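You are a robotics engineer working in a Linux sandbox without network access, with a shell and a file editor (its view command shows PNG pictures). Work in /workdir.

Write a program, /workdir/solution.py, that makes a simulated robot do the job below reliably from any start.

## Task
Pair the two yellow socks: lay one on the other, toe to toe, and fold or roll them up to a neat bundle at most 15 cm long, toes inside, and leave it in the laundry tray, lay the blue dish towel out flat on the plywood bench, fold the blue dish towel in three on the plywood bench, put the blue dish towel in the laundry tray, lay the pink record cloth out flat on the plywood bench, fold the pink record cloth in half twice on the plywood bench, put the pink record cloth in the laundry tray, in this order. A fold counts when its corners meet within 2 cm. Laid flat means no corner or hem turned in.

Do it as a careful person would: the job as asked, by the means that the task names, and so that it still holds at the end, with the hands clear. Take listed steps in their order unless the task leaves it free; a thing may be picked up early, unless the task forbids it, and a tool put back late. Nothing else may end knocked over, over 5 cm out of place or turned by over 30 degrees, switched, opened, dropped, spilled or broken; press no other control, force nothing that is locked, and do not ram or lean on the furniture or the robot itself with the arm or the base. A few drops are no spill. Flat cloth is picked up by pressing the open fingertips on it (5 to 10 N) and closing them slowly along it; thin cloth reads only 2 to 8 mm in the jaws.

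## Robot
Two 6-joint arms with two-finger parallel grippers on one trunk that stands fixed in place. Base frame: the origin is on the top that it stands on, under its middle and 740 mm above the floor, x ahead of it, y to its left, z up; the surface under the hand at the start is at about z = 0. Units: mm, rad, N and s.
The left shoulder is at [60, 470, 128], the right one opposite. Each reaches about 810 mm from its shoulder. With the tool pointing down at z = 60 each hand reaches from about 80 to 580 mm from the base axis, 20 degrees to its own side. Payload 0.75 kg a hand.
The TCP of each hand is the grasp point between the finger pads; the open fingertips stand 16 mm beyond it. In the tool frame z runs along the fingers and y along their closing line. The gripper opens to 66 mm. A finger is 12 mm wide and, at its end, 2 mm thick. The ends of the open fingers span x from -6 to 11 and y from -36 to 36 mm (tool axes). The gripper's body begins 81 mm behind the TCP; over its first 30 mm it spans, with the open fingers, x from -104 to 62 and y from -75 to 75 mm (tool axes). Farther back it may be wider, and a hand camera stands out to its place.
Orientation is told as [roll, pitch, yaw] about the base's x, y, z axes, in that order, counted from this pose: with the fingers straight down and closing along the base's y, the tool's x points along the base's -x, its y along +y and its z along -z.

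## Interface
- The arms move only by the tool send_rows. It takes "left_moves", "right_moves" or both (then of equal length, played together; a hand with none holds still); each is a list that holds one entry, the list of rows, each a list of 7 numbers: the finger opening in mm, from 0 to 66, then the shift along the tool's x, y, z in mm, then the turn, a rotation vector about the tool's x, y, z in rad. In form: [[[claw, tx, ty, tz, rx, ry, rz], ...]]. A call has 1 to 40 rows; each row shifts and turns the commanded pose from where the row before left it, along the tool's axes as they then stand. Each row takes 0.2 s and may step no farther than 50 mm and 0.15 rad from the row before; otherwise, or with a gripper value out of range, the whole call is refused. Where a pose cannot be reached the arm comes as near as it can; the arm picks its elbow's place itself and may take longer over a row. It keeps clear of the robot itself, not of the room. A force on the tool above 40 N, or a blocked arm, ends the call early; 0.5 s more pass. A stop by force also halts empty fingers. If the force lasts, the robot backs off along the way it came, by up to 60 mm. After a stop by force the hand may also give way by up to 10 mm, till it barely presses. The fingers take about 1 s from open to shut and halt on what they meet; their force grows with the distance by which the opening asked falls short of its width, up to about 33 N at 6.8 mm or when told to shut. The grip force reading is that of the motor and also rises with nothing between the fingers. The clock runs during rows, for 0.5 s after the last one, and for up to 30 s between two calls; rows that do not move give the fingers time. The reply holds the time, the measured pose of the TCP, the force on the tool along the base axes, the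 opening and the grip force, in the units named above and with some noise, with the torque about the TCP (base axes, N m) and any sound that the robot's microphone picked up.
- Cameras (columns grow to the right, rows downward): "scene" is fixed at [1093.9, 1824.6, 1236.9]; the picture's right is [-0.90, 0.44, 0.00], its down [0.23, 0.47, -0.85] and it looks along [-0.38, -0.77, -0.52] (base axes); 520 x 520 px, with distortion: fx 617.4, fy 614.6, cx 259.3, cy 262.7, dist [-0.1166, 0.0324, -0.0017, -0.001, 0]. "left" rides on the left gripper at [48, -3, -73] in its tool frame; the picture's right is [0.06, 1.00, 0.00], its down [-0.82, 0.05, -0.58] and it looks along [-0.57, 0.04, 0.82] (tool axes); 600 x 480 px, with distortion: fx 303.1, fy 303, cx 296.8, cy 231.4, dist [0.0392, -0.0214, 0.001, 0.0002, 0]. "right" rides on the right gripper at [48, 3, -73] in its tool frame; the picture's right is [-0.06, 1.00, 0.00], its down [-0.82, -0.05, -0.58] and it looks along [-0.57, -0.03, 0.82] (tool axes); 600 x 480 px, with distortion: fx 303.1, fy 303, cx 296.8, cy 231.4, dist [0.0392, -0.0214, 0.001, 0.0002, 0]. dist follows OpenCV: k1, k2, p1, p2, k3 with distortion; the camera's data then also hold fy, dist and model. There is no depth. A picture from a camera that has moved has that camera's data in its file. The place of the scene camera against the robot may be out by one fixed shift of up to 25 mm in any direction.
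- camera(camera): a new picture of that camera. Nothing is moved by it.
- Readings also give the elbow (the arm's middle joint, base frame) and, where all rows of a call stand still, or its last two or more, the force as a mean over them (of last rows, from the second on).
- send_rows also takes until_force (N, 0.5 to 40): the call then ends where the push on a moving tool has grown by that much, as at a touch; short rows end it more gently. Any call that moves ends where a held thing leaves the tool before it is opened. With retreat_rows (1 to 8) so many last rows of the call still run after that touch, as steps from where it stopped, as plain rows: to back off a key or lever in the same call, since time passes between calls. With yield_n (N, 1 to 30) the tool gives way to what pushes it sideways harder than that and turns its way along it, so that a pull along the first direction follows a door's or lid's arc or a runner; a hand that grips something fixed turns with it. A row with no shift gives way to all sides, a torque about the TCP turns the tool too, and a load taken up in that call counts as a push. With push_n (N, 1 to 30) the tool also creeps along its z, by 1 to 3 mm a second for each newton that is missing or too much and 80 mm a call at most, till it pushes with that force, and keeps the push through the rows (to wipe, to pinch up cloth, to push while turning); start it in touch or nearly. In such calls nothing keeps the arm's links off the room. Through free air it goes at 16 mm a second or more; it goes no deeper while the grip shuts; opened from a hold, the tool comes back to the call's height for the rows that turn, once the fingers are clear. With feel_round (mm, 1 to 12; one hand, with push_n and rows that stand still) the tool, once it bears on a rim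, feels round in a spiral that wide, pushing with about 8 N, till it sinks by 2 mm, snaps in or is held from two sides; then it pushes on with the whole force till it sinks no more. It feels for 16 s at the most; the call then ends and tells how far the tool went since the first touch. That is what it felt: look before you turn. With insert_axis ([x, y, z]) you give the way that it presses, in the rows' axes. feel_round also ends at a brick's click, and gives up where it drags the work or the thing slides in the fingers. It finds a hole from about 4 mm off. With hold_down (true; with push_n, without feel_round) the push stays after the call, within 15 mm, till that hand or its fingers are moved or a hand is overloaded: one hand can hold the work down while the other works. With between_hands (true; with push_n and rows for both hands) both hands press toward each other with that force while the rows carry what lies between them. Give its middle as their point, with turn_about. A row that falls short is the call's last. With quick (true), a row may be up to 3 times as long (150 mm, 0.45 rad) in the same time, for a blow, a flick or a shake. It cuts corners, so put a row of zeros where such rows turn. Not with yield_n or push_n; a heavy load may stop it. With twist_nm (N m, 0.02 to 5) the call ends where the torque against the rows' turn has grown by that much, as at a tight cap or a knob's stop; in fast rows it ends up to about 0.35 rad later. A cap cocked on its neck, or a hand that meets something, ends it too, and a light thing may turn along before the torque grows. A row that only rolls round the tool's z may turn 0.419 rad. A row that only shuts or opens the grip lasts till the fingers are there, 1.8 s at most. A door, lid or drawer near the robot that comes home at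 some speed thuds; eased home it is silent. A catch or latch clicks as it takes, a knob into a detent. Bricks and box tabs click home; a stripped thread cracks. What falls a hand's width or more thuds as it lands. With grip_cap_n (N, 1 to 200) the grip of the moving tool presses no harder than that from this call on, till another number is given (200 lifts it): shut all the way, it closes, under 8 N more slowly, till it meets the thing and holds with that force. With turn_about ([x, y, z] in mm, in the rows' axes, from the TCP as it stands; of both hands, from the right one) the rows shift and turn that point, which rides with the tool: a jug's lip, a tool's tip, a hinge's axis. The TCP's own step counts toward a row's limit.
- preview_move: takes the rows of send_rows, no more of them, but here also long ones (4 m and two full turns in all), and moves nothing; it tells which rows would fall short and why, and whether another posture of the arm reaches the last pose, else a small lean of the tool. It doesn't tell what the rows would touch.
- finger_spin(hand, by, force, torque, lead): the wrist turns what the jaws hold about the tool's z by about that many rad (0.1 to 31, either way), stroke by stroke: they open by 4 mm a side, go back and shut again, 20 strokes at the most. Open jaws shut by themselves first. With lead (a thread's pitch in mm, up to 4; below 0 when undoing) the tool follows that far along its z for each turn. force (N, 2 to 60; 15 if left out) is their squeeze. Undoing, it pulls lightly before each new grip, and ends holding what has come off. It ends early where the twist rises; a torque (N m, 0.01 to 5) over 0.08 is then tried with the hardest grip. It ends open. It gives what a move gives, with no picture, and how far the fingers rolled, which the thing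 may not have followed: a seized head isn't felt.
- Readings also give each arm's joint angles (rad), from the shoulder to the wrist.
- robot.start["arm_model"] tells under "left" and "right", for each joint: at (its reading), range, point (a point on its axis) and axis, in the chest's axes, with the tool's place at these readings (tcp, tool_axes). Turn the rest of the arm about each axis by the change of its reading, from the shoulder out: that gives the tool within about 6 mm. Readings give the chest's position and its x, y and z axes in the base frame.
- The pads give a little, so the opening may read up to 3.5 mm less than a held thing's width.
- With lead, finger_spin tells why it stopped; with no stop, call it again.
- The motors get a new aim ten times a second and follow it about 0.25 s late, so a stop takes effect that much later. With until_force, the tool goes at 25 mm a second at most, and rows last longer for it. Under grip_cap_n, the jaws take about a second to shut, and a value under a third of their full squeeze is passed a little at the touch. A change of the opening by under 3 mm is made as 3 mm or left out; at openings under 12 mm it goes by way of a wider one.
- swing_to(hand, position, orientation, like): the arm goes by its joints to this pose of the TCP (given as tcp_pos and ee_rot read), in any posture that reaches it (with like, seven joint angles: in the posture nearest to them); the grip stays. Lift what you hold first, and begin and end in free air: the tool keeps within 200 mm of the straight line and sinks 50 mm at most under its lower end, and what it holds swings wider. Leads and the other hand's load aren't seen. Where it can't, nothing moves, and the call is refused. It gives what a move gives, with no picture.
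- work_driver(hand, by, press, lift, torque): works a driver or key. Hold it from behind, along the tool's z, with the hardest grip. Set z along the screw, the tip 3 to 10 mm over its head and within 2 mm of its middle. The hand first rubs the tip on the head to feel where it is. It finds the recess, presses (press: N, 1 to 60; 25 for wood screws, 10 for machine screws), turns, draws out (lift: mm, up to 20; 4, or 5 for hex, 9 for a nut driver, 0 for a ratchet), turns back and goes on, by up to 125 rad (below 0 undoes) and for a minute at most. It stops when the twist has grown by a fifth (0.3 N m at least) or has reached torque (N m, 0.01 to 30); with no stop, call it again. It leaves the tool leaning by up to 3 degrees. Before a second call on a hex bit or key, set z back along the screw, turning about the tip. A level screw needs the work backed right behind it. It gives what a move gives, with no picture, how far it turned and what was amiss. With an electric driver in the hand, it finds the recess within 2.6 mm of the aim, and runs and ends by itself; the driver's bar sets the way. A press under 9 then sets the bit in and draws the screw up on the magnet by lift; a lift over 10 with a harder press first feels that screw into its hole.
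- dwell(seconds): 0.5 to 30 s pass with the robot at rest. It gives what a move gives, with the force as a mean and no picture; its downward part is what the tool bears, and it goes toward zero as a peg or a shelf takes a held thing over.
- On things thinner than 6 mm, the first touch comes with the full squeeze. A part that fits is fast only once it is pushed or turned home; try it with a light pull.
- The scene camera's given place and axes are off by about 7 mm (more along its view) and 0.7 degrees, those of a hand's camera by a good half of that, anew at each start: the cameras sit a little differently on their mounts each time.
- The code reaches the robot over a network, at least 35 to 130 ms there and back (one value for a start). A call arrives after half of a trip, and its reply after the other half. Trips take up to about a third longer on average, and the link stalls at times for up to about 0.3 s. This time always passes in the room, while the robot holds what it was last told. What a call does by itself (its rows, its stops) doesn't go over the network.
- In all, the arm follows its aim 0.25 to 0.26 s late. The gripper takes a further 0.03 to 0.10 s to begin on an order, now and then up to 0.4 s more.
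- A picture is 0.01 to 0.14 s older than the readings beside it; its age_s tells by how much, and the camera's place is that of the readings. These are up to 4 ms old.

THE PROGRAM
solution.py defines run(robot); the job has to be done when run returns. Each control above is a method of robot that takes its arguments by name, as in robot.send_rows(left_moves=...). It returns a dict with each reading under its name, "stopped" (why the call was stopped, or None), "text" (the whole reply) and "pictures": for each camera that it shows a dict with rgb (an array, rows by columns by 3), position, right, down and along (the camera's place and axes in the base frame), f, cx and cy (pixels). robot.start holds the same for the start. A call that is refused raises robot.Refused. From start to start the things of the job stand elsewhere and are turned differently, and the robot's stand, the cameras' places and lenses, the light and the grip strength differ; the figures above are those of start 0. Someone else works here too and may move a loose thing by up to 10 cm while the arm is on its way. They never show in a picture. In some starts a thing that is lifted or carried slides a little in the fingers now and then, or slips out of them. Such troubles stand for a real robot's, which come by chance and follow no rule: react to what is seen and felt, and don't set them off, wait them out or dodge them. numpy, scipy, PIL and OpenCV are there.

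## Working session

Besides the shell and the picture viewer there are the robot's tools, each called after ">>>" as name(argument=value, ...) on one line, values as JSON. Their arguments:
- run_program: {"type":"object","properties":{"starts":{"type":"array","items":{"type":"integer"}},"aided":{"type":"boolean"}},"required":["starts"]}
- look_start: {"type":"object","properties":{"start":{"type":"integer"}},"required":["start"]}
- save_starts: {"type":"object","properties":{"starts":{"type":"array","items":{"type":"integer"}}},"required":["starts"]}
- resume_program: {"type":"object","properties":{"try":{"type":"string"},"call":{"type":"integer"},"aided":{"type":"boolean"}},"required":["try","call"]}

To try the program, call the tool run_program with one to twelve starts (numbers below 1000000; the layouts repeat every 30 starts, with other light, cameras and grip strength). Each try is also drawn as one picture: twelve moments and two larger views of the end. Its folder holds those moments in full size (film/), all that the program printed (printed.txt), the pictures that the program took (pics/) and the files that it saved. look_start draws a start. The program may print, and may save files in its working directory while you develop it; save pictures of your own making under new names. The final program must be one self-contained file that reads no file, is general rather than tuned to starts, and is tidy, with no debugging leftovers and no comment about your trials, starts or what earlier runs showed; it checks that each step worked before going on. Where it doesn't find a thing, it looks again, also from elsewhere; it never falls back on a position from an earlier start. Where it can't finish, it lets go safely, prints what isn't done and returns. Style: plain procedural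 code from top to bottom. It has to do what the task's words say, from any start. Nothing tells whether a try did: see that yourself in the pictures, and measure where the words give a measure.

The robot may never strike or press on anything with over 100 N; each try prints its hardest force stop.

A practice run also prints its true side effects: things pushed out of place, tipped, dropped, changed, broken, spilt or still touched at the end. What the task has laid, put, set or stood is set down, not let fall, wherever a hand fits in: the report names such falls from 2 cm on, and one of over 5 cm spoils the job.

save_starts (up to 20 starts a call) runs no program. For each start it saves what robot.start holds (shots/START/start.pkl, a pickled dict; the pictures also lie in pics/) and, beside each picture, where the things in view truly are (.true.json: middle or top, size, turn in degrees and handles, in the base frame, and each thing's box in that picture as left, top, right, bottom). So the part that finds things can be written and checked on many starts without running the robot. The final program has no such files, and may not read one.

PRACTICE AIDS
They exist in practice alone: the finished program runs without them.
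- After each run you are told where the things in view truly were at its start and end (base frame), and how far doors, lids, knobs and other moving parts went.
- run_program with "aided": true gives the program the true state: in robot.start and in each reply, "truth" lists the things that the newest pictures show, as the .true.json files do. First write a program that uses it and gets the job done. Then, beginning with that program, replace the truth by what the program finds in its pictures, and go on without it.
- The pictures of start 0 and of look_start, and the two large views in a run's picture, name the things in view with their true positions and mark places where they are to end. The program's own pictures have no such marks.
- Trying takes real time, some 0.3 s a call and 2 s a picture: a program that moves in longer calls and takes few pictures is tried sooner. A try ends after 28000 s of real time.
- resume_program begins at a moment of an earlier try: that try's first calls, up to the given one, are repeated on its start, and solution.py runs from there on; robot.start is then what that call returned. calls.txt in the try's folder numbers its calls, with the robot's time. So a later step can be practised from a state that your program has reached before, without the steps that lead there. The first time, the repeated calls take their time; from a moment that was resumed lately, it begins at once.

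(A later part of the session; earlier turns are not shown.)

>>> run_program(starts=[0,1,2,3,4,5,6,7,8,9,10,11], aided=true)

```text
start 0: the program ran to its end; ended at 340 s after 247 calls; force stops 0; side effects: wash dish is still touched; picture: runs/013_start0/film.png
truly, at the start (base frame, mm): wash tray top [488.0, 440.0, 4.0], turned 85.0 degrees; yellow sock middle [526.0, 7.0, 3.0], its own corners (two of the hem, then the upper outer ends) [[625.0, -149.0, 7.0], [449.0, -27.0, 2.0], [474.0, 195.0, 3.0], [548.0, 182.0, 6.0]], the middle of its top edge [546.0, -15.0, 3.0], 100% lying open; yellow sock middle [224.0, 130.0, 14.0], its own corners (two of the hem, then the upper outer ends) [[176.0, 158.0, 8.0], [275.0, 104.0, 1.0], [292.0, 151.0, 2.0], [279.0, 89.0, 13.0]], the middle of its top edge [192.0, 120.0, 22.0], 37% lying open; blue dish towel middle [578.0, -303.0, 24.0], its own corners [[550.0, -447.0, 1.0], [510.0, -336.0, 1.0], [518.0, -180.0, 1.0], [544.0, -315.0, 45.0]], 21% lying open; plywood bench top [310.0, 50.0, 0.0], turned 90.0 degrees; pink record cloth middle [371.0, -283.0, 16.0], its own corners [[416.0, -369.0, 1.0], [390.0, -295.0, 1.0], [405.0, -178.0, 1.0], [388.0, -298.0, 36.0]], 28% lying open; laundry tray middle [488.0, 440.0, 18.0], turned 85.0 degrees
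truly, at the end (base frame, mm): wash tray top [488.0, 440.0, 4.0], turned 85.0 degrees; yellow sock middle [572.0, 501.0, 17.0], its own corners (two of the hem, then the upper outer ends) [[634.0, 480.0, 7.0], [571.0, 488.0, 16.0], [514.0, 529.0, 6.0], [555.0, 524.0, 6.0]], the middle of its top edge [605.0, 526.0, 23.0], 39% lying open; yellow sock middle [579.0, 532.0, 37.0], its own corners (two of the hem, then the upper outer ends) [[531.0, 515.0, 36.0], [613.0, 549.0, 9.0], [578.0, 548.0, 13.0], [621.0, 571.0, 6.0]], the middle of its top edge [570.0, 507.0, 36.0], 29% lying open; blue dish towel middle [373.0, 14.0, 4.0], its own corners [[202.0, -119.0, 17.0], [205.0, 157.0, 19.0], [534.0, 140.0, 22.0], [531.0, -109.0, 23.0]], 87% lying open; plywood bench top [310.0, 50.0, 0.0], turned 90.0 degrees; pink record cloth middle [327.0, -378.0, 13.0], its own corners [[342.0, -492.0, 1.0], [343.0, -402.0, 1.0], [358.0, -253.0, 1.0], [379.0, -379.0, 9.0]], 33% lying open; laundry tray middle [488.0, 440.0, 18.0], turned 85.0 degrees
crashed, see log

start 1: the program ran to its end; ended at 271 s after 228 calls; force stops 1, the hardest at 48 N; side effects: none; picture: runs/013_start1/film.png
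truly, at the start (base frame, mm): wash tray top [484.0, 447.0, 4.0], turned 89.0 degrees; yellow sock middle [315.0, 64.0, 3.0], its own corners (two of the hem, then the upper outer ends) [[381.0, -108.0, 6.0], [232.0, 45.0, 2.0], [302.0, 258.0, 2.0], [372.0, 230.0, 6.0]], the middle of its top edge [330.0, 37.0, 2.0], 100% lying open; yellow sock middle [182.0, 188.0, 14.0], its own corners (two of the hem, then the upper outer ends) [[134.0, 213.0, 8.0], [235.0, 166.0, 1.0], [249.0, 213.0, 2.0], [240.0, 151.0, 13.0]], the middle of its top edge [151.0, 176.0, 22.0], 38% lying open; blue dish towel middle [578.0, -303.0, 24.0], its own corners [[550.0, -447.0, 1.0], [510.0, -336.0, 1.0], [518.0, -180.0, 1.0], [544.0, -315.0, 45.0]], 21% lying open; plywood bench top [310.0, 50.0, 0.0], turned 90.0 degrees; pink record cloth middle [273.0, -266.0, 16.0], its own corners [[313.0, -353.0, 1.0], [290.0, -291.0, 1.0], [306.0, -155.0, 1.0], [298.0, -281.0, 20.0]], 26% lying open; laundry tray middle [484.0, 447.0, 18.0], turned 89.0 degrees
truly, at the end (base frame, mm): wash tray top [484.0, 447.0, 4.0], turned 89.0 degrees; yellow sock middle [557.0, 520.0, 16.0], its own corners (two of the hem, then the upper outer ends) [[595.0, 455.0, 12.0], [555.0, 516.0, 22.0], [491.0, 501.0, 8.0], [545.0, 538.0, 5.0]], the middle of its top edge [605.0, 549.0, 13.0], 39% lying open; yellow sock middle [576.0, 526.0, 44.0], its own corners (two of the hem, then the upper outer ends) [[554.0, 477.0, 42.0], [612.0, 551.0, 12.0], [579.0, 561.0, 7.0], [622.0, 560.0, 6.0]], the middle of its top edge [576.0, 526.0, 57.0], 33% lying open; blue dish towel middle [578.0, -303.0, 24.0], its own corners [[550.0, -447.0, 1.0], [510.0, -336.0, 1.0], [518.0, -180.0, 1.0], [544.0, -315.0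, 45.0]], 21% lying open; plywood bench top [310.0, 50.0, 0.0], turned 90.0 degrees; pink record cloth middle [561.0, 375.0, 12.0], its own corners [[507.0, 321.0, 5.0], [521.0, 317.0, 6.0], [516.0, 299.0, 5.0], [501.0, 308.0, 10.0]], 25% lying open; laundry tray middle [484.0, 447.0, 18.0], turned 89.0 degrees

start 2: the program ran to its end; ended at 138 s after 121 calls; force stops 0; side effects: none; picture: runs/013_start2/film.png
truly, at the start (base frame, mm): wash tray top [403.0, 449.0, 4.0], turned 88.0 degrees; yellow sock middle [574.0, 43.0, 3.0], its own corners (two of the hem, then the upper outer ends) [[477.0, -115.0, 6.0], [652.0, 10.0, 2.0], [621.0, 232.0, 3.0], [547.0, 217.0, 6.0]], the middle of its top edge [555.0, 20.0, 2.0], 100% lying open; yellow sock middle [216.0, 204.0, 14.0], its own corners (two of the hem, then the upper outer ends) [[177.0, 242.0, 8.0], [259.0, 167.0, 1.0], [287.0, 208.0, 2.0], [260.0, 151.0, 13.0]], the middle of its top edge [182.0, 202.0, 22.0], 38% lying open; blue dish towel middle [578.0, -303.0, 24.0], its own corners [[550.0, -447.0, 1.0], [510.0, -336.0, 1.0], [518.0, -180.0, 1.0], [544.0, -315.0, 45.0]], 21% lying open; plywood bench top [310.0, 50.0, 0.0], turned 90.0 degrees; pink record cloth middle [297.0, -268.0, 14.0], its own corners [[346.0, -355.0, 1.0], [317.0, -284.0, 1.0], [329.0, -150.0, 1.0], [301.0, -263.0, 36.0]], 27% lying open; laundry tray middle [403.0, 449.0, 18.0], turned 88.0 degrees
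truly, at the end (base frame, mm): wash tray top [404.0, 449.0, 4.0], turned 88.0 degrees; yellow sock middle [440.0, 558.0, 17.0], its own corners (two of the hem, then the upper outer ends) [[466.0, 540.0, 10.0], [407.0, 508.0, 8.0], [544.0, 572.0, 8.0], [511.0, 601.0, 30.0]], the middle of its top edge [389.0, 590.0, 20.0], 44% lying open; yellow sock middle [444.0, 168.0, 15.0], its own corners (two of the hem, then the upper outer ends) [[398.0, 152.0, 3.0], [533.0, 156.0, 15.0], [377.0, 190.0, 10.0], [348.0, 154.0, 7.0]], the middle of its top edge [501.0, 198.0, 36.0], 45% lying open; blue dish towel middle [578.0, -303.0, 24.0], its own corners [[550.0, -447.0, 1.0], [510.0, -336.0, 1.0], [518.0, -180.0, 1.0], [544.0, -315.0, 45.0]], 21% lying open; plywood bench top [310.0, 50.0, 0.0], turned 90.0 degrees; pink record cloth middle [286.0, -397.0, 10.0], its own corners [[352.0, -435.0, 1.0], [331.0, -410.0, 1.0], [324.0, -281.0, 3.0], [279.0, -396.0, 17.0]], 31% lying open; laundry tray middle [404.0, 449.0, 18.0], turned 88.0 degrees

start 3: the program ran to its end; ended at 140 s after 94 calls; force stops 0; side effects: none; picture: runs/013_start3/film.png
truly, at the start (base frame, mm): wash tray top [482.0, 432.0, 4.0], turned 89.0 degrees; yellow sock middle [574.0, 20.0, 3.0], its own corners (two of the hem, then the upper outer ends) [[475.0, 176.0, 6.0], [652.0, 54.0, 2.0], [625.0, -168.0, 3.0], [550.0, -154.0, 6.0]], the middle of its top edge [554.0, 43.0, 2.0], 100% lying open; yellow sock middle [196.0, 193.0, 14.0], its own corners (two of the hem, then the upper outer ends) [[148.0, 222.0, 7.0], [247.0, 167.0, 1.0], [264.0, 214.0, 2.0], [251.0, 152.0, 13.0]], the middle of its top edge [164.0, 183.0, 22.0], 38% lying open; blue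 dish towel middle [578.0, -303.0, 24.0], its own corners [[550.0, -447.0, 1.0], [510.0, -336.0, 1.0], [518.0, -180.0, 1.0], [544.0, -315.0, 45.0]], 21% lying open; plywood bench top [310.0, 50.0, 0.0], turned 90.0 degrees; pink record cloth middle [342.0, -282.0, 15.0], its own corners [[399.0, -364.0, 1.0], [377.0, -295.0, 1.0], [386.0, -165.0, 1.0], [351.0, -285.0, 37.0]], 32% lying open; laundry tray middle [482.0, 432.0, 18.0], turned 89.0 degrees
truly, at the end (base frame, mm): wash tray top [482.0, 432.0, 4.0], turned 89.0 degrees; yellow sock middle [555.0, 508.0, 19.0], its own corners (two of the hem, then the upper outer ends) [[521.0, 491.0, 11.0], [597.0, 527.0, 21.0], [575.0, 539.0, 5.0], [514.0, 498.0, 7.0]], the middle of its top edge [546.0, 482.0, 30.0], 27% lying open; yellow sock middle [568.0, 519.0, 37.0], its own corners (two of the hem, then the upper outer ends) [[504.0, 478.0, 10.0], [611.0, 544.0, 14.0], [563.0, 557.0, 6.0], [618.0, 560.0, 5.0]], the middle of its top edge [570.0, 503.0, 38.0], 40% lying open; blue dish towel middle [426.0, 21.0, 4.0], its own corners [[200.0, -78.0, 1.0], [351.0, 58.0, 1.0], [622.0, 131.0, 5.0], [598.0, -107.0, 16.0]], 80% lying open; plywood bench top [310.0, 50.0, 0.0], turned 90.0 degrees; pink record cloth middle [312.0, -411.0, 15.0], its own corners [[394.0, -444.0, 1.0], [362.0, -371.0, 1.0], [371.0, -322.0, 1.0], [313.0, -425.0, 22.0]], 28% lying open; teal mailer left inner wall middle [300.0, -428.0, -168.0], turned to 0.0 degrees (shut 90.0, open 0.0); laundry tray middle [482.0, 432.0, 18.0], turned 89.0 degrees; arcade stick case middle [45.0, -310.0, -273.0], turned 90.0 degrees
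truly, parts that move: teal mailer left inner wall turns from 90 (shut) to 0 (open) degrees: 0 at the start, 0 to 0 on the way, 0 at the end
crashed, see log

start 4: the program ran to its end; ended at 301 s after 277 calls; force stops 0; side effects: none; picture: runs/013_start4/film.png
truly, at the start (base frame, mm): wash tray top [386.0, 456.0, 4.0], turned 91.0 degrees; yellow sock middle [575.0, 12.0, 3.0], its own corners (two of the hem, then the upper outer ends) [[501.0, -158.0, 6.0], [657.0, -9.0, 2.0], [594.0, 206.0, 2.0], [523.0, 180.0, 6.0]], the middle of its top edge [559.0, -14.0, 3.0], 100% lying open; yellow sock middle [182.0, 181.0, 14.0], its own corners (two of the hem, then the upper outer ends) [[131.0, 202.0, 7.0], [237.0, 165.0, 1.0], [246.0, 214.0, 2.0], [244.0, 151.0, 13.0]], the middle of its top edge [153.0, 166.0, 22.0], 39% lying open; blue dish towel middle [578.0, -303.0, 24.0], its own corners [[550.0, -447.0, 1.0], [510.0, -336.0, 1.0], [518.0, -180.0, 1.0], [544.0, -315.0, 45.0]], 21% lying open; plywood bench top [310.0, 50.0, 0.0], turned 90.0 degrees; pink record cloth middle [335.0, -289.0, 14.0], its own corners [[418.0, -360.0, 1.0], [374.0, -311.0, 1.0], [328.0, -147.0, 1.0], [316.0, -234.0, 29.0]], 32% lying open; laundry tray middle [386.0, 456.0, 18.0], turned 91.0 degrees
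truly, at the end (base frame, mm): wash tray top [386.0, 456.0, 4.0], turned 91.0 degrees; yellow sock middle [437.0, 550.0, 19.0], its own corners (two of the hem, then the upper outer ends) [[459.0, 490.0, 10.0], [504.0, 580.0, 5.0], [440.0, 598.0, 5.0], [410.0, 544.0, 5.0]], the middle of its top edge [457.0, 518.0, 29.0], 36% lying open; yellow sock middle [474.0, 543.0, 40.0], its own corners (two of the hem, then the upper outer ends) [[447.0, 546.0, 35.0], [505.0, 569.0, 15.0], [456.0, 583.0, 18.0], [519.0, 577.0, 11.0]], the middle of its top edge [469.0, 530.0, 39.0], 26% lying open; blue dish towel middle [578.0, -303.0, 24.0], its own corners [[550.0, -447.0, 1.0], [510.0, -336.0, 1.0], [518.0, -180.0, 1.0], [544.0, -315.0, 45.0]], 21% lying open; plywood bench top [310.0, 50.0, 0.0], turned 90.0 degrees; pink record cloth middle [244.0, -9.0, 5.0], its own corners [[193.0, -70.0, 17.0], [206.0, -67.0, 10.0], [197.0, -66.0, 1.0], [233.0, -45.0, 15.0]], 25% lying open; laundry tray middle [386.0, 456.0, 18.0], turned 91.0 degrees
crashed, see log

start 5: the program ran to its end; ended at 161 s after 140 calls; force stops 0; side effects: none; picture: runs/013_start5/film.png
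truly, at the start (base frame, mm): wash tray top [443.0, 432.0, 4.0], turned 87.0 degrees; yellow sock middle [524.0, 21.0, 3.0], its own corners (two of the hem, then the upper outer ends) [[427.0, 178.0, 6.0], [602.0, 54.0, 2.0], [572.0, -168.0, 3.0], [498.0, -154.0, 6.0]], the middle of its top edge [505.0, 44.0, 2.0], 100% lying open; yellow sock middle [117.0, 182.0, 14.0], its own corners (two of the hem, then the upper outer ends) [[78.0, 221.0, 8.0], [160.0, 144.0, 1.0], [188.0, 186.0, 2.0], [160.0, 129.0, 13.0]], the middle of its top edge [83.0, 180.0, 22.0], 37% lying open; blue dish towel middle [528.0, -303.0, 24.0], its own corners [[500.0, -447.0, 1.0], [460.0, -336.0, 1.0], [468.0, -180.0, 1.0], [494.0, -315.0, 45.0]], 21% lying open; plywood bench top [260.0, 50.0, 0.0], turned 90.0 degrees; pink record cloth middle [261.0, -319.0, 17.0], its own corners [[316.0, -392.0, 1.0], [273.0, -332.0, 1.0], [293.0, -203.0, 1.0], [304.0, -331.0, 21.0]], 26% lying open; laundry tray middle [443.0, 432.0, 18.0], turned 87.0 degrees
truly, at the end (base frame, mm): wash tray top [443.0, 432.0, 4.0], turned 87.0 degrees; yellow sock middle [524.0, 478.0, 20.0], its own corners (two of the hem, then the upper outer ends) [[544.0, 483.0, 9.0], [526.0, 526.0, 52.0], [560.0, 428.0, 6.0], [496.0, 404.0, 14.0]], the middle of its top edge [556.0, 448.0, 17.0], 35% lying open; yellow sock middle [522.0, 518.0, 21.0], its own corners (two of the hem, then the upper outer ends) [[528.0, 481.0, 15.0], [542.0, 580.0, 5.0], [531.0, 502.0, 5.0], [511.0, 529.0, 5.0]], the middle of its top edge [551.0, 493.0, 27.0], 33% lying open; blue dish towel middle [528.0, -303.0, 24.0], its own corners [[500.0, -447.0, 1.0], [460.0, -336.0, 1.0], [468.0, -180.0, 1.0], [494.0, -315.0, 45.0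]], 21% lying open; plywood bench top [260.0, 50.0, 0.0], turned 90.0 degrees; pink record cloth middle [259.0, -420.0, 17.0], its own corners [[320.0, -469.0, 1.0], [287.0, -430.0, 1.0], [321.0, -316.0, 3.0], [306.0, -447.0, 49.0]], 27% lying open; laundry tray middle [443.0, 432.0, 18.0], turned 87.0 degrees

start 6: the program ran to its end; ended at 235 s after 146 calls; force stops 0; side effects: none; picture: runs/013_start6/film.png
truly, at the start (base frame, mm): wash tray top [464.0, 410.0, 4.0], turned 85.0 degrees; yellow sock middle [526.0, 46.0, 3.0], its own corners (two of the hem, then the upper outer ends) [[635.0, 196.0, 6.0], [452.0, 85.0, 2.0], [464.0, -139.0, 3.0], [539.0, -130.0, 6.0]], the middle of its top edge [548.0, 67.0, 2.0], 100% lying open; yellow sock middle [158.0, 211.0, 14.0], its own corners (two of the hem, then the upper outer ends) [[106.0, 230.0, 7.0], [214.0, 196.0, 1.0], [221.0, 246.0, 2.0], [221.0, 182.0, 13.0]], the middle of its top edge [129.0, 195.0, 22.0], 38% lying open; blue dish towel middle [578.0, -303.0, 24.0], its own corners [[550.0, -447.0, 1.0], [510.0, -336.0, 1.0], [518.0, -180.0, 1.0], [544.0, -315.0, 45.0]], 21% lying open; plywood bench top [310.0, 50.0, 0.0], turned 90.0 degrees; pink record cloth middle [339.0, -301.0, 15.0], its own corners [[437.0, -355.0, 1.0], [380.0, -302.0, 1.0], [311.0, -188.0, 1.0], [304.0, -273.0, 19.0]], 33% lying open; laundry tray middle [464.0, 410.0, 18.0], turned 85.0 degrees
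truly, at the end (base frame, mm): wash tray top [464.0, 410.0, 4.0], turned 85.0 degrees; yellow sock middle [570.0, 486.0, 17.0], its own corners (two of the hem, then the upper outer ends) [[569.0, 480.0, 10.0], [527.0, 465.0, 6.0], [595.0, 487.0, 5.0], [628.0, 444.0, 8.0]], the middle of its top edge [594.0, 509.0, 35.0], 31% lying open; yellow sock middle [561.0, 489.0, 49.0], its own corners (two of the hem, then the upper outer ends) [[550.0, 489.0, 33.0], [587.0, 521.0, 37.0], [538.0, 523.0, 34.0], [595.0, 533.0, 43.0]], the middle of its top edge [563.0, 476.0, 41.0], 29% lying open; blue dish towel middle [442.0, -155.0, 10.0], its own corners [[327.0, -68.0, 1.0], [431.0, -13.0, 1.0], [420.0, -222.0, 1.0], [541.0, -288.0, 28.0]], 41% lying open; plywood bench top [310.0, 50.0, 0.0], turned 90.0 degrees; pink record cloth middle [338.0, -391.0, 14.0], its own corners [[434.0, -431.0, 1.0], [384.0, -370.0, 1.0], [327.0, -279.0, 1.0], [281.0, -351.0, 13.0]], 34% lying open
crashed, see log

start 7: the program ran to its end; ended at 341 s after 228 calls; force stops 0; side effects: wash cloth is still touched; picture: runs/013_start7/film.png
truly, at the start (base frame, mm): wash tray top [501.0, 439.0, 4.0], turned 95.0 degrees; yellow sock middle [525.0, 51.0, 3.0], its own corners (two of the hem, then the upper outer ends) [[610.0, 216.0, 6.0], [445.0, 77.0, 2.0], [493.0, -142.0, 3.0], [566.0, -121.0, 6.0]], the middle of its top edge [543.0, 75.0, 2.0], 100% lying open; yellow sock middle [211.0, 156.0, 14.0], its own corners (two of the hem, then the upper outer ends) [[163.0, 184.0, 7.0], [262.0, 130.0, 1.0], [279.0, 177.0, 2.0], [266.0, 115.0, 13.0]], the middle of its top edge [179.0, 146.0, 22.0], 38% lying open; blue dish towel middle [578.0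, -303.0, 24.0], its own corners [[550.0, -447.0, 1.0], [510.0, -336.0, 1.0], [518.0, -180.0, 1.0], [544.0, -315.0, 45.0]], 21% lying open; plywood bench top [310.0, 50.0, 0.0], turned 90.0 degrees; pink record cloth middle [358.0, -278.0, 14.0], its own corners [[409.0, -364.0, 1.0], [386.0, -307.0, 1.0], [420.0, -170.0, 1.0], [344.0, -284.0, 41.0]], 31% lying open; laundry tray middle [501.0, 439.0, 18.0], turned 95.0 degrees
truly, at the end (base frame, mm): blue dish towel middle [578.0, -303.0, 24.0], its own corners [[550.0, -447.0, 1.0], [510.0, -336.0, 1.0], [518.0, -180.0, 1.0], [544.0, -315.0, 45.0]], 21% lying open; plywood bench top [310.0, 50.0, 0.0], turned 90.0 degrees; pink record cloth middle [289.0, 41.0, 8.0], its own corners [[209.0, -98.0, 18.0], [392.0, -59.0, 27.0], [366.0, 179.0, 5.0], [188.0, 167.0, 27.0]], 76% lying open; laundry tray middle [501.0, 439.0, 18.0], turned 95.0 degrees
crashed, see log

start 8: the program ran to its end; ended at 127 s after 97 calls; force stops 0; side effects: none; picture: runs/013_start8/film.png
truly, at the start (base frame, mm): wash tray top [498.0, 444.0, 4.0], turned 82.0 degrees; yellow sock middle [575.0, 54.0, 3.0], its own corners (two of the hem, then the upper outer ends) [[493.0, -112.0, 6.0], [656.0, 29.0, 2.0], [605.0, 247.0, 3.0], [533.0, 225.0, 6.0]], the middle of its top edge [558.0, 29.0, 2.0], 100% lying open; yellow sock middle [221.0, 157.0, 14.0], its own corners (two of the hem, then the upper outer ends) [[169.0, 176.0, 7.0], [277.0, 142.0, 1.0], [284.0, 192.0, 2.0], [284.0, 128.0, 13.0]], the middle of its top edge [192.0, 141.0, 22.0], 39% lying open; blue dish towel middle [583.0, -303.0, 19.0], its own corners [[546.0, -450.0, 1.0], [510.0, -330.0, 1.0], [512.0, -191.0, 1.0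], [546.0, -299.0, 18.0]], 23% lying open; plywood bench top [310.0, 50.0, 0.0], turned 90.0 degrees; pink record cloth middle [355.0, -306.0, 18.0], its own corners [[434.0, -377.0, 1.0], [378.0, -320.0, 1.0], [396.0, -221.0, 1.0], [389.0, -297.0, 25.0]], 26% lying open; laundry tray middle [498.0, 444.0, 18.0], turned 82.0 degrees
truly, at the end (base frame, mm): wash tray top [498.0, 444.0, 4.0], turned 83.0 degrees; yellow sock middle [371.0, 23.0, 16.0], its own corners (two of the hem, then the upper outer ends) [[365.0, 82.0, 36.0], [430.0, -73.0, 7.0], [358.0, 130.0, 5.0], [303.0, 97.0, 10.0]], the middle of its top edge [354.0, -38.0, 25.0], 52% lying open; yellow sock middle [370.0, 27.0, 16.0], its own corners (two of the hem, then the upper outer ends) [[365.0, 97.0, 27.0], [381.0, -55.0, 22.0], [317.0, 79.0, 17.0], [374.0, 97.0, 5.0]], the middle of its top edge [359.0, -14.0, 15.0], 34% lying open; blue dish towel middle [583.0, -303.0, 19.0], its own corners [[546.0, -450.0, 1.0], [510.0, -330.0, 1.0], [512.0, -191.0, 1.0], [546.0, -299.0, 18.0]], 23% lying open; plywood bench top [310.0, 50.0, 0.0], turned 90.0 degrees; pink record cloth middle [313.0, -387.0, 13.0], its own corners [[408.0, -455.0, 9.0], [357.0, -375.0, 1.0], [357.0, -303.0, 1.0], [344.0, -392.0, 35.0]], 31% lying open
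crashed, see log

start 9: the program ran to its end; ended at 341 s after 252 calls; force stops 0; side effects: none; picture: runs/013_start9/film.png
truly, at the start (base frame, mm): wash tray top [444.0, 451.0, 4.0], turned 97.0 degrees; yellow sock middle [315.0, 40.0, 3.0], its own corners (two of the hem, then the upper outer ends) [[404.0, -123.0, 6.0], [235.0, 13.0, 2.0], [280.0, 232.0, 2.0], [353.0, 213.0, 6.0]], the middle of its top edge [333.0, 16.0, 2.0], 100% lying open; yellow sock middle [212.0, 234.0, 14.0], its own corners (two of the hem, then the upper outer ends) [[172.0, 271.0, 8.0], [256.0, 197.0, 1.0], [283.0, 239.0, 2.0], [257.0, 182.0, 13.0]], the middle of its top edge [178.0, 231.0, 22.0], 38% lying open; blue dish towel middle [578.0, -303.0, 24.0], its own corners [[550.0, -447.0, 1.0], [510.0, -336.0, 1.0], [518.0, -180.0, 1.0], [544.0, -315.0, 45.0]], 21% lying open; plywood bench top [310.0, 50.0, 0.0], turned 90.0 degrees; pink record cloth middle [341.0, -262.0, 16.0], its own corners [[390.0, -341.0, 1.0], [353.0, -278.0, 1.0], [363.0, -149.0, 1.0], [358.0, -271.0, 32.0]], 26% lying open; laundry tray middle [444.0, 451.0, 18.0], turned 97.0 degrees; teal mailer left inner wall middle [300.0, -428.0, -168.0], turned to 0.0 degrees (shut 90.0, open 0.0); teal mailer left front ear middle [381.0, -353.0, -168.0], turned to -0.0 degrees (shut 90.0, open 0.0); teal mailer left wall top middle [300.0, -396.0, -168.0], turned to 0.0 degrees (shut 90.0, open 0.0); teal mailer left outer wall middle [300.0, -363.0, -168.0], turned to -0.0 degrees (shut 90.0, open 0.0); teal mailer left back ear middle [219.0, -353.0, -168.0], turned to 0.0 degrees (shut 90.0, open 0.0); teal mailer front wall middle [382.0, -250.0, -168.0], turned to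 0.0 degrees (shut 90.0, open 0.0); teal mailer middle [300.0, -250.0, -168.0], turned 90.0 degrees
truly, at the end (base frame, mm): yellow sock middle [525.0, 550.0, 19.0], its own corners (two of the hem, then the upper outer ends) [[545.0, 533.0, 12.0], [507.0, 524.0, 5.0], [462.0, 549.0, 9.0], [511.0, 565.0, 10.0]], the middle of its top edge [545.0, 555.0, 28.0], 35% lying open; yellow sock middle [524.0, 545.0, 45.0], its own corners (two of the hem, then the upper outer ends) [[467.0, 522.0, 31.0], [577.0, 573.0, 44.0], [553.0, 592.0, 14.0], [596.0, 567.0, 58.0]], the middle of its top edge [509.0, 526.0, 41.0], 30% lying open; blue dish towel middle [359.0, -121.0, 6.0], its own corners [[513.0, -297.0, 9.0], [334.0, -221.0, 11.0], [265.0, 109.0, 2.0], [340.0, -51.0, 1.0]], 50% lying open; plywood bench top [310.0, 50.0, 0.0], turned 90.0 degrees; pink record cloth middle [316.0, -379.0, 12.0], its own corners [[381.0, -405.0, 1.0], [349.0, -384.0, 1.0], [295.0, -270.0, 1.0], [353.0, -361.0, 16.0]], 28% lying open; teal mailer middle [300.0, -250.0, -168.0], turned 90.0 degrees; teal mailer front wall middle [382.0, -250.0, -168.0], turned to 0.0 degrees (shut 90.0, open 0.0); teal mailer right outer wall middle [300.0, -137.0, -168.0], turned to -0.0 degrees (shut 90.0, open 0.0); teal mailer right front ear middle [381.0, -147.0, -168.0], turned to -0.0 degrees (shut 90.0, open 0.0); teal mailer back wall middle [218.0, -250.0, -168.0], turned to -0.0 degrees (shut 90.0, open 0.0); teal mailer right back ear middle [219.0, -147.0, -168.0], turned to 0.0 degrees (shut 90.0, open 0.0); teal mailer left front ear middle [381.0, -353.0, -168.0], turned to -0.0 degrees (shut 90.0, open 0.0); teal mailer left outer wall middle [300.0, -363.0, -168.0], turned to -0.0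 degrees (shut 90.0, open 0.0); teal mailer left back ear middle [219.0, -353.0, -168.0], turned to 0.0 degrees (shut 90.0, open 0.0); teal mailer left wall top middle [300.0, -396.0, -168.0], turned to 0.0 degrees (shut 90.0, open 0.0); teal mailer lid middle [138.0, -250.0, -168.0], turned to -0.0 degrees (shut 90.0, open 0.0)
truly, parts that move: teal mailer left inner wall turns from 90 (shut) to 0 (open) degrees: 0 at the start, 0 to 0 on the way, 0 at the end; teal mailer left front ear turns from 90 (shut) to 0 (open) degrees: -0 at the start, -0 to -0 on the way, -0 at the end; teal mailer left wall top turns from 90 (shut) to 0 (open) degrees: 0 at the start, 0 to 0 on the way, 0 at the end; teal mailer left outer wall turns from 90 (shut) to 0 (open) degrees: -0 at the start, -0 to -0 on the way, -0 at the end; teal mailer left back ear turns from 90 (shut) to 0 (open) degrees: 0 at the start, 0 to 0 on the way, 0 at the end; teal mailer front wall turns from 90 (shut) to 0 (open) degrees: 0 at the start, 0 to 0 on the way, 0 at the end; teal mailer right front ear turns from 90 (shut) to 0 (open) degrees: -0 at the start, -0 to -0 on the way, -0 at the end; teal mailer right outer wall turns from 90 (shut) to 0 (open) degrees: -0 at the start, -0 to -0 on the way, -0 at the end
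crashed, see log

start 10: the program ran to its end; ended at 340 s after 263 calls; force stops 2, the hardest at 40 N; side effects: none; picture: runs/013_start10/film.png
truly, at the start (base frame, mm): wash tray top [456.0, 435.0, 4.0], turned 86.0 degrees; yellow sock middle [525.0, 50.0, 3.0], its own corners (two of the hem, then the upper outer ends) [[597.0, -121.0, 6.0], [443.0, 30.0, 2.0], [507.0, 245.0, 3.0], [578.0, 218.0, 6.0]], the middle of its top edge [540.0, 25.0, 2.0], 100% lying open; yellow sock middle [237.0, 147.0, 14.0], its own corners (two of the hem, then the upper outer ends) [[184.0, 162.0, 8.0], [293.0, 135.0, 1.0], [298.0, 185.0, 2.0], [301.0, 122.0, 13.0]], the middle of its top edge [209.0, 130.0, 22.0], 38% lying open; blue dish towel middle [583.0, -313.0, 23.0], its own corners [[538.0, -447.0, 11.0], [513.0, -333.0, 1.0], [519.0, -211.0, 1.0], [560.0, -325.0, 29.0]], 22% lying open; plywood bench top [310.0, 50.0, 0.0], turned 90.0 degrees; pink record cloth middle [363.0, -304.0, 16.0], its own corners [[433.0, -381.0, 1.0], [389.0, -321.0, 1.0], [408.0, -197.0, 1.0], [407.0, -308.0, 18.0]], 29% lying open; laundry tray middle [456.0, 435.0, 18.0], turned 86.0 degrees
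truly, at the end (base frame, mm): wash tray top [456.0, 435.0, 4.0], turned 86.0 degrees; yellow sock middle [543.0, 522.0, 17.0], its own corners (two of the hem, then the upper outer ends) [[631.0, 495.0, 11.0], [511.0, 507.0, 30.0], [497.0, 537.0, 6.0], [539.0, 502.0, 8.0]], the middle of its top edge [578.0, 542.0, 24.0], 37% lying open; yellow sock middle [549.0, 517.0, 43.0], its own corners (two of the hem, then the upper outer ends) [[504.0, 480.0, 10.0], [586.0, 548.0, 28.0], [533.0, 560.0, 27.0], [595.0, 564.0, 36.0]], the middle of its top edge [547.0, 498.0, 35.0], 32% lying open; blue dish towel middle [583.0, -313.0, 23.0], its own corners [[538.0, -447.0, 11.0], [513.0, -333.0, 1.0], [519.0, -211.0, 1.0], [560.0, -325.0, 29.0]], 22% lying open; plywood bench top [310.0, 50.0, 0.0], turned 90.0 degrees; pink record cloth middle [310.0, 62.0, 4.0], its own corners [[424.0, -66.0, 18.0], [212.0, -53.0, 1.0], [226.0, 183.0, 1.0], [432.0, 186.0, 1.0]], 86% lying open; laundry tray middle [456.0, 435.0, 18.0], turned 86.0 degrees; gear board middle [305.0, 180.0, -311.0], turned 90.0 degrees
crashed, see log

start 11: the program ran to its end; ended at 90 s after 82 calls; force stops 6, the hardest at 54 N; side effects: none; picture: runs/013_start11/film.png
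truly, at the start (base frame, mm): wash tray top [451.0, 423.0, 4.0], turned 92.0 degrees; yellow sock middle [265.0, 73.0, 3.0], its own corners (two of the hem, then the upper outer ends) [[343.0, 241.0, 6.0], [184.0, 96.0, 2.0], [241.0, -121.0, 3.0], [312.0, -97.0, 6.0]], the middle of its top edge [281.0, 98.0, 2.0], 100% lying open; yellow sock middle [164.0, 257.0, 14.0], its own corners (two of the hem, then the upper outer ends) [[121.0, 291.0, 8.0], [212.0, 225.0, 1.0], [234.0, 270.0, 2.0], [214.0, 210.0, 13.0]], the middle of its top edge [131.0, 252.0, 22.0], 38% lying open; blue dish towel middle [528.0, -303.0, 24.0], its own corners [[500.0, -447.0, 1.0], [460.0, -336.0, 1.0], [468.0, -180.0, 1.0], [494.0, -315.0, 45.0]], 21% lying open; plywood bench top [260.0, 50.0, 0.0], turned 90.0 degrees; pink record cloth middle [216.0, -293.0, 16.0], its own corners [[269.0, -380.0, 1.0], [242.0, -315.0, 1.0], [228.0, -174.0, 1.0], [219.0, -305.0, 47.0]], 30% lying open; laundry tray middle [451.0, 423.0, 18.0], turned 92.0 degrees
truly, at the end (base frame, mm): wash tray top [468.0, 405.0, 4.0], turned 92.0 degrees; yellow sock middle [264.0, 72.0, 3.0], its own corners (two of the hem, then the upper outer ends) [[343.0, 236.0, 8.0], [185.0, 95.0, 1.0], [245.0, -114.0, 6.0], [291.0, -88.0, 5.0]], the middle of its top edge [282.0, 95.0, 2.0], 100% lying open; yellow sock middle [200.0, 186.0, 10.0], its own corners (two of the hem, then the upper outer ends) [[246.0, 46.0, 14.0], [238.0, 198.0, 1.0], [136.0, 242.0, 2.0], [164.0, 222.0, 2.0]], the middle of its top edge [223.0, 183.0, 14.0], 60% lying open; blue dish towel middle [528.0, -303.0, 24.0], its own corners [[500.0, -447.0, 1.0], [460.0, -336.0, 1.0], [468.0, -180.0, 1.0], [494.0, -315.0, 45.0]],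 21% lying open; plywood bench top [260.0, 50.0, 0.0], turned 90.0 degrees; pink record cloth middle [238.0, -404.0, 12.0], its own corners [[305.0, -506.0, 1.0], [269.0, -411.0, 1.0], [204.0, -291.0, 1.0], [262.0, -400.0, 29.0]], 37% lying open
crashed, see log
```

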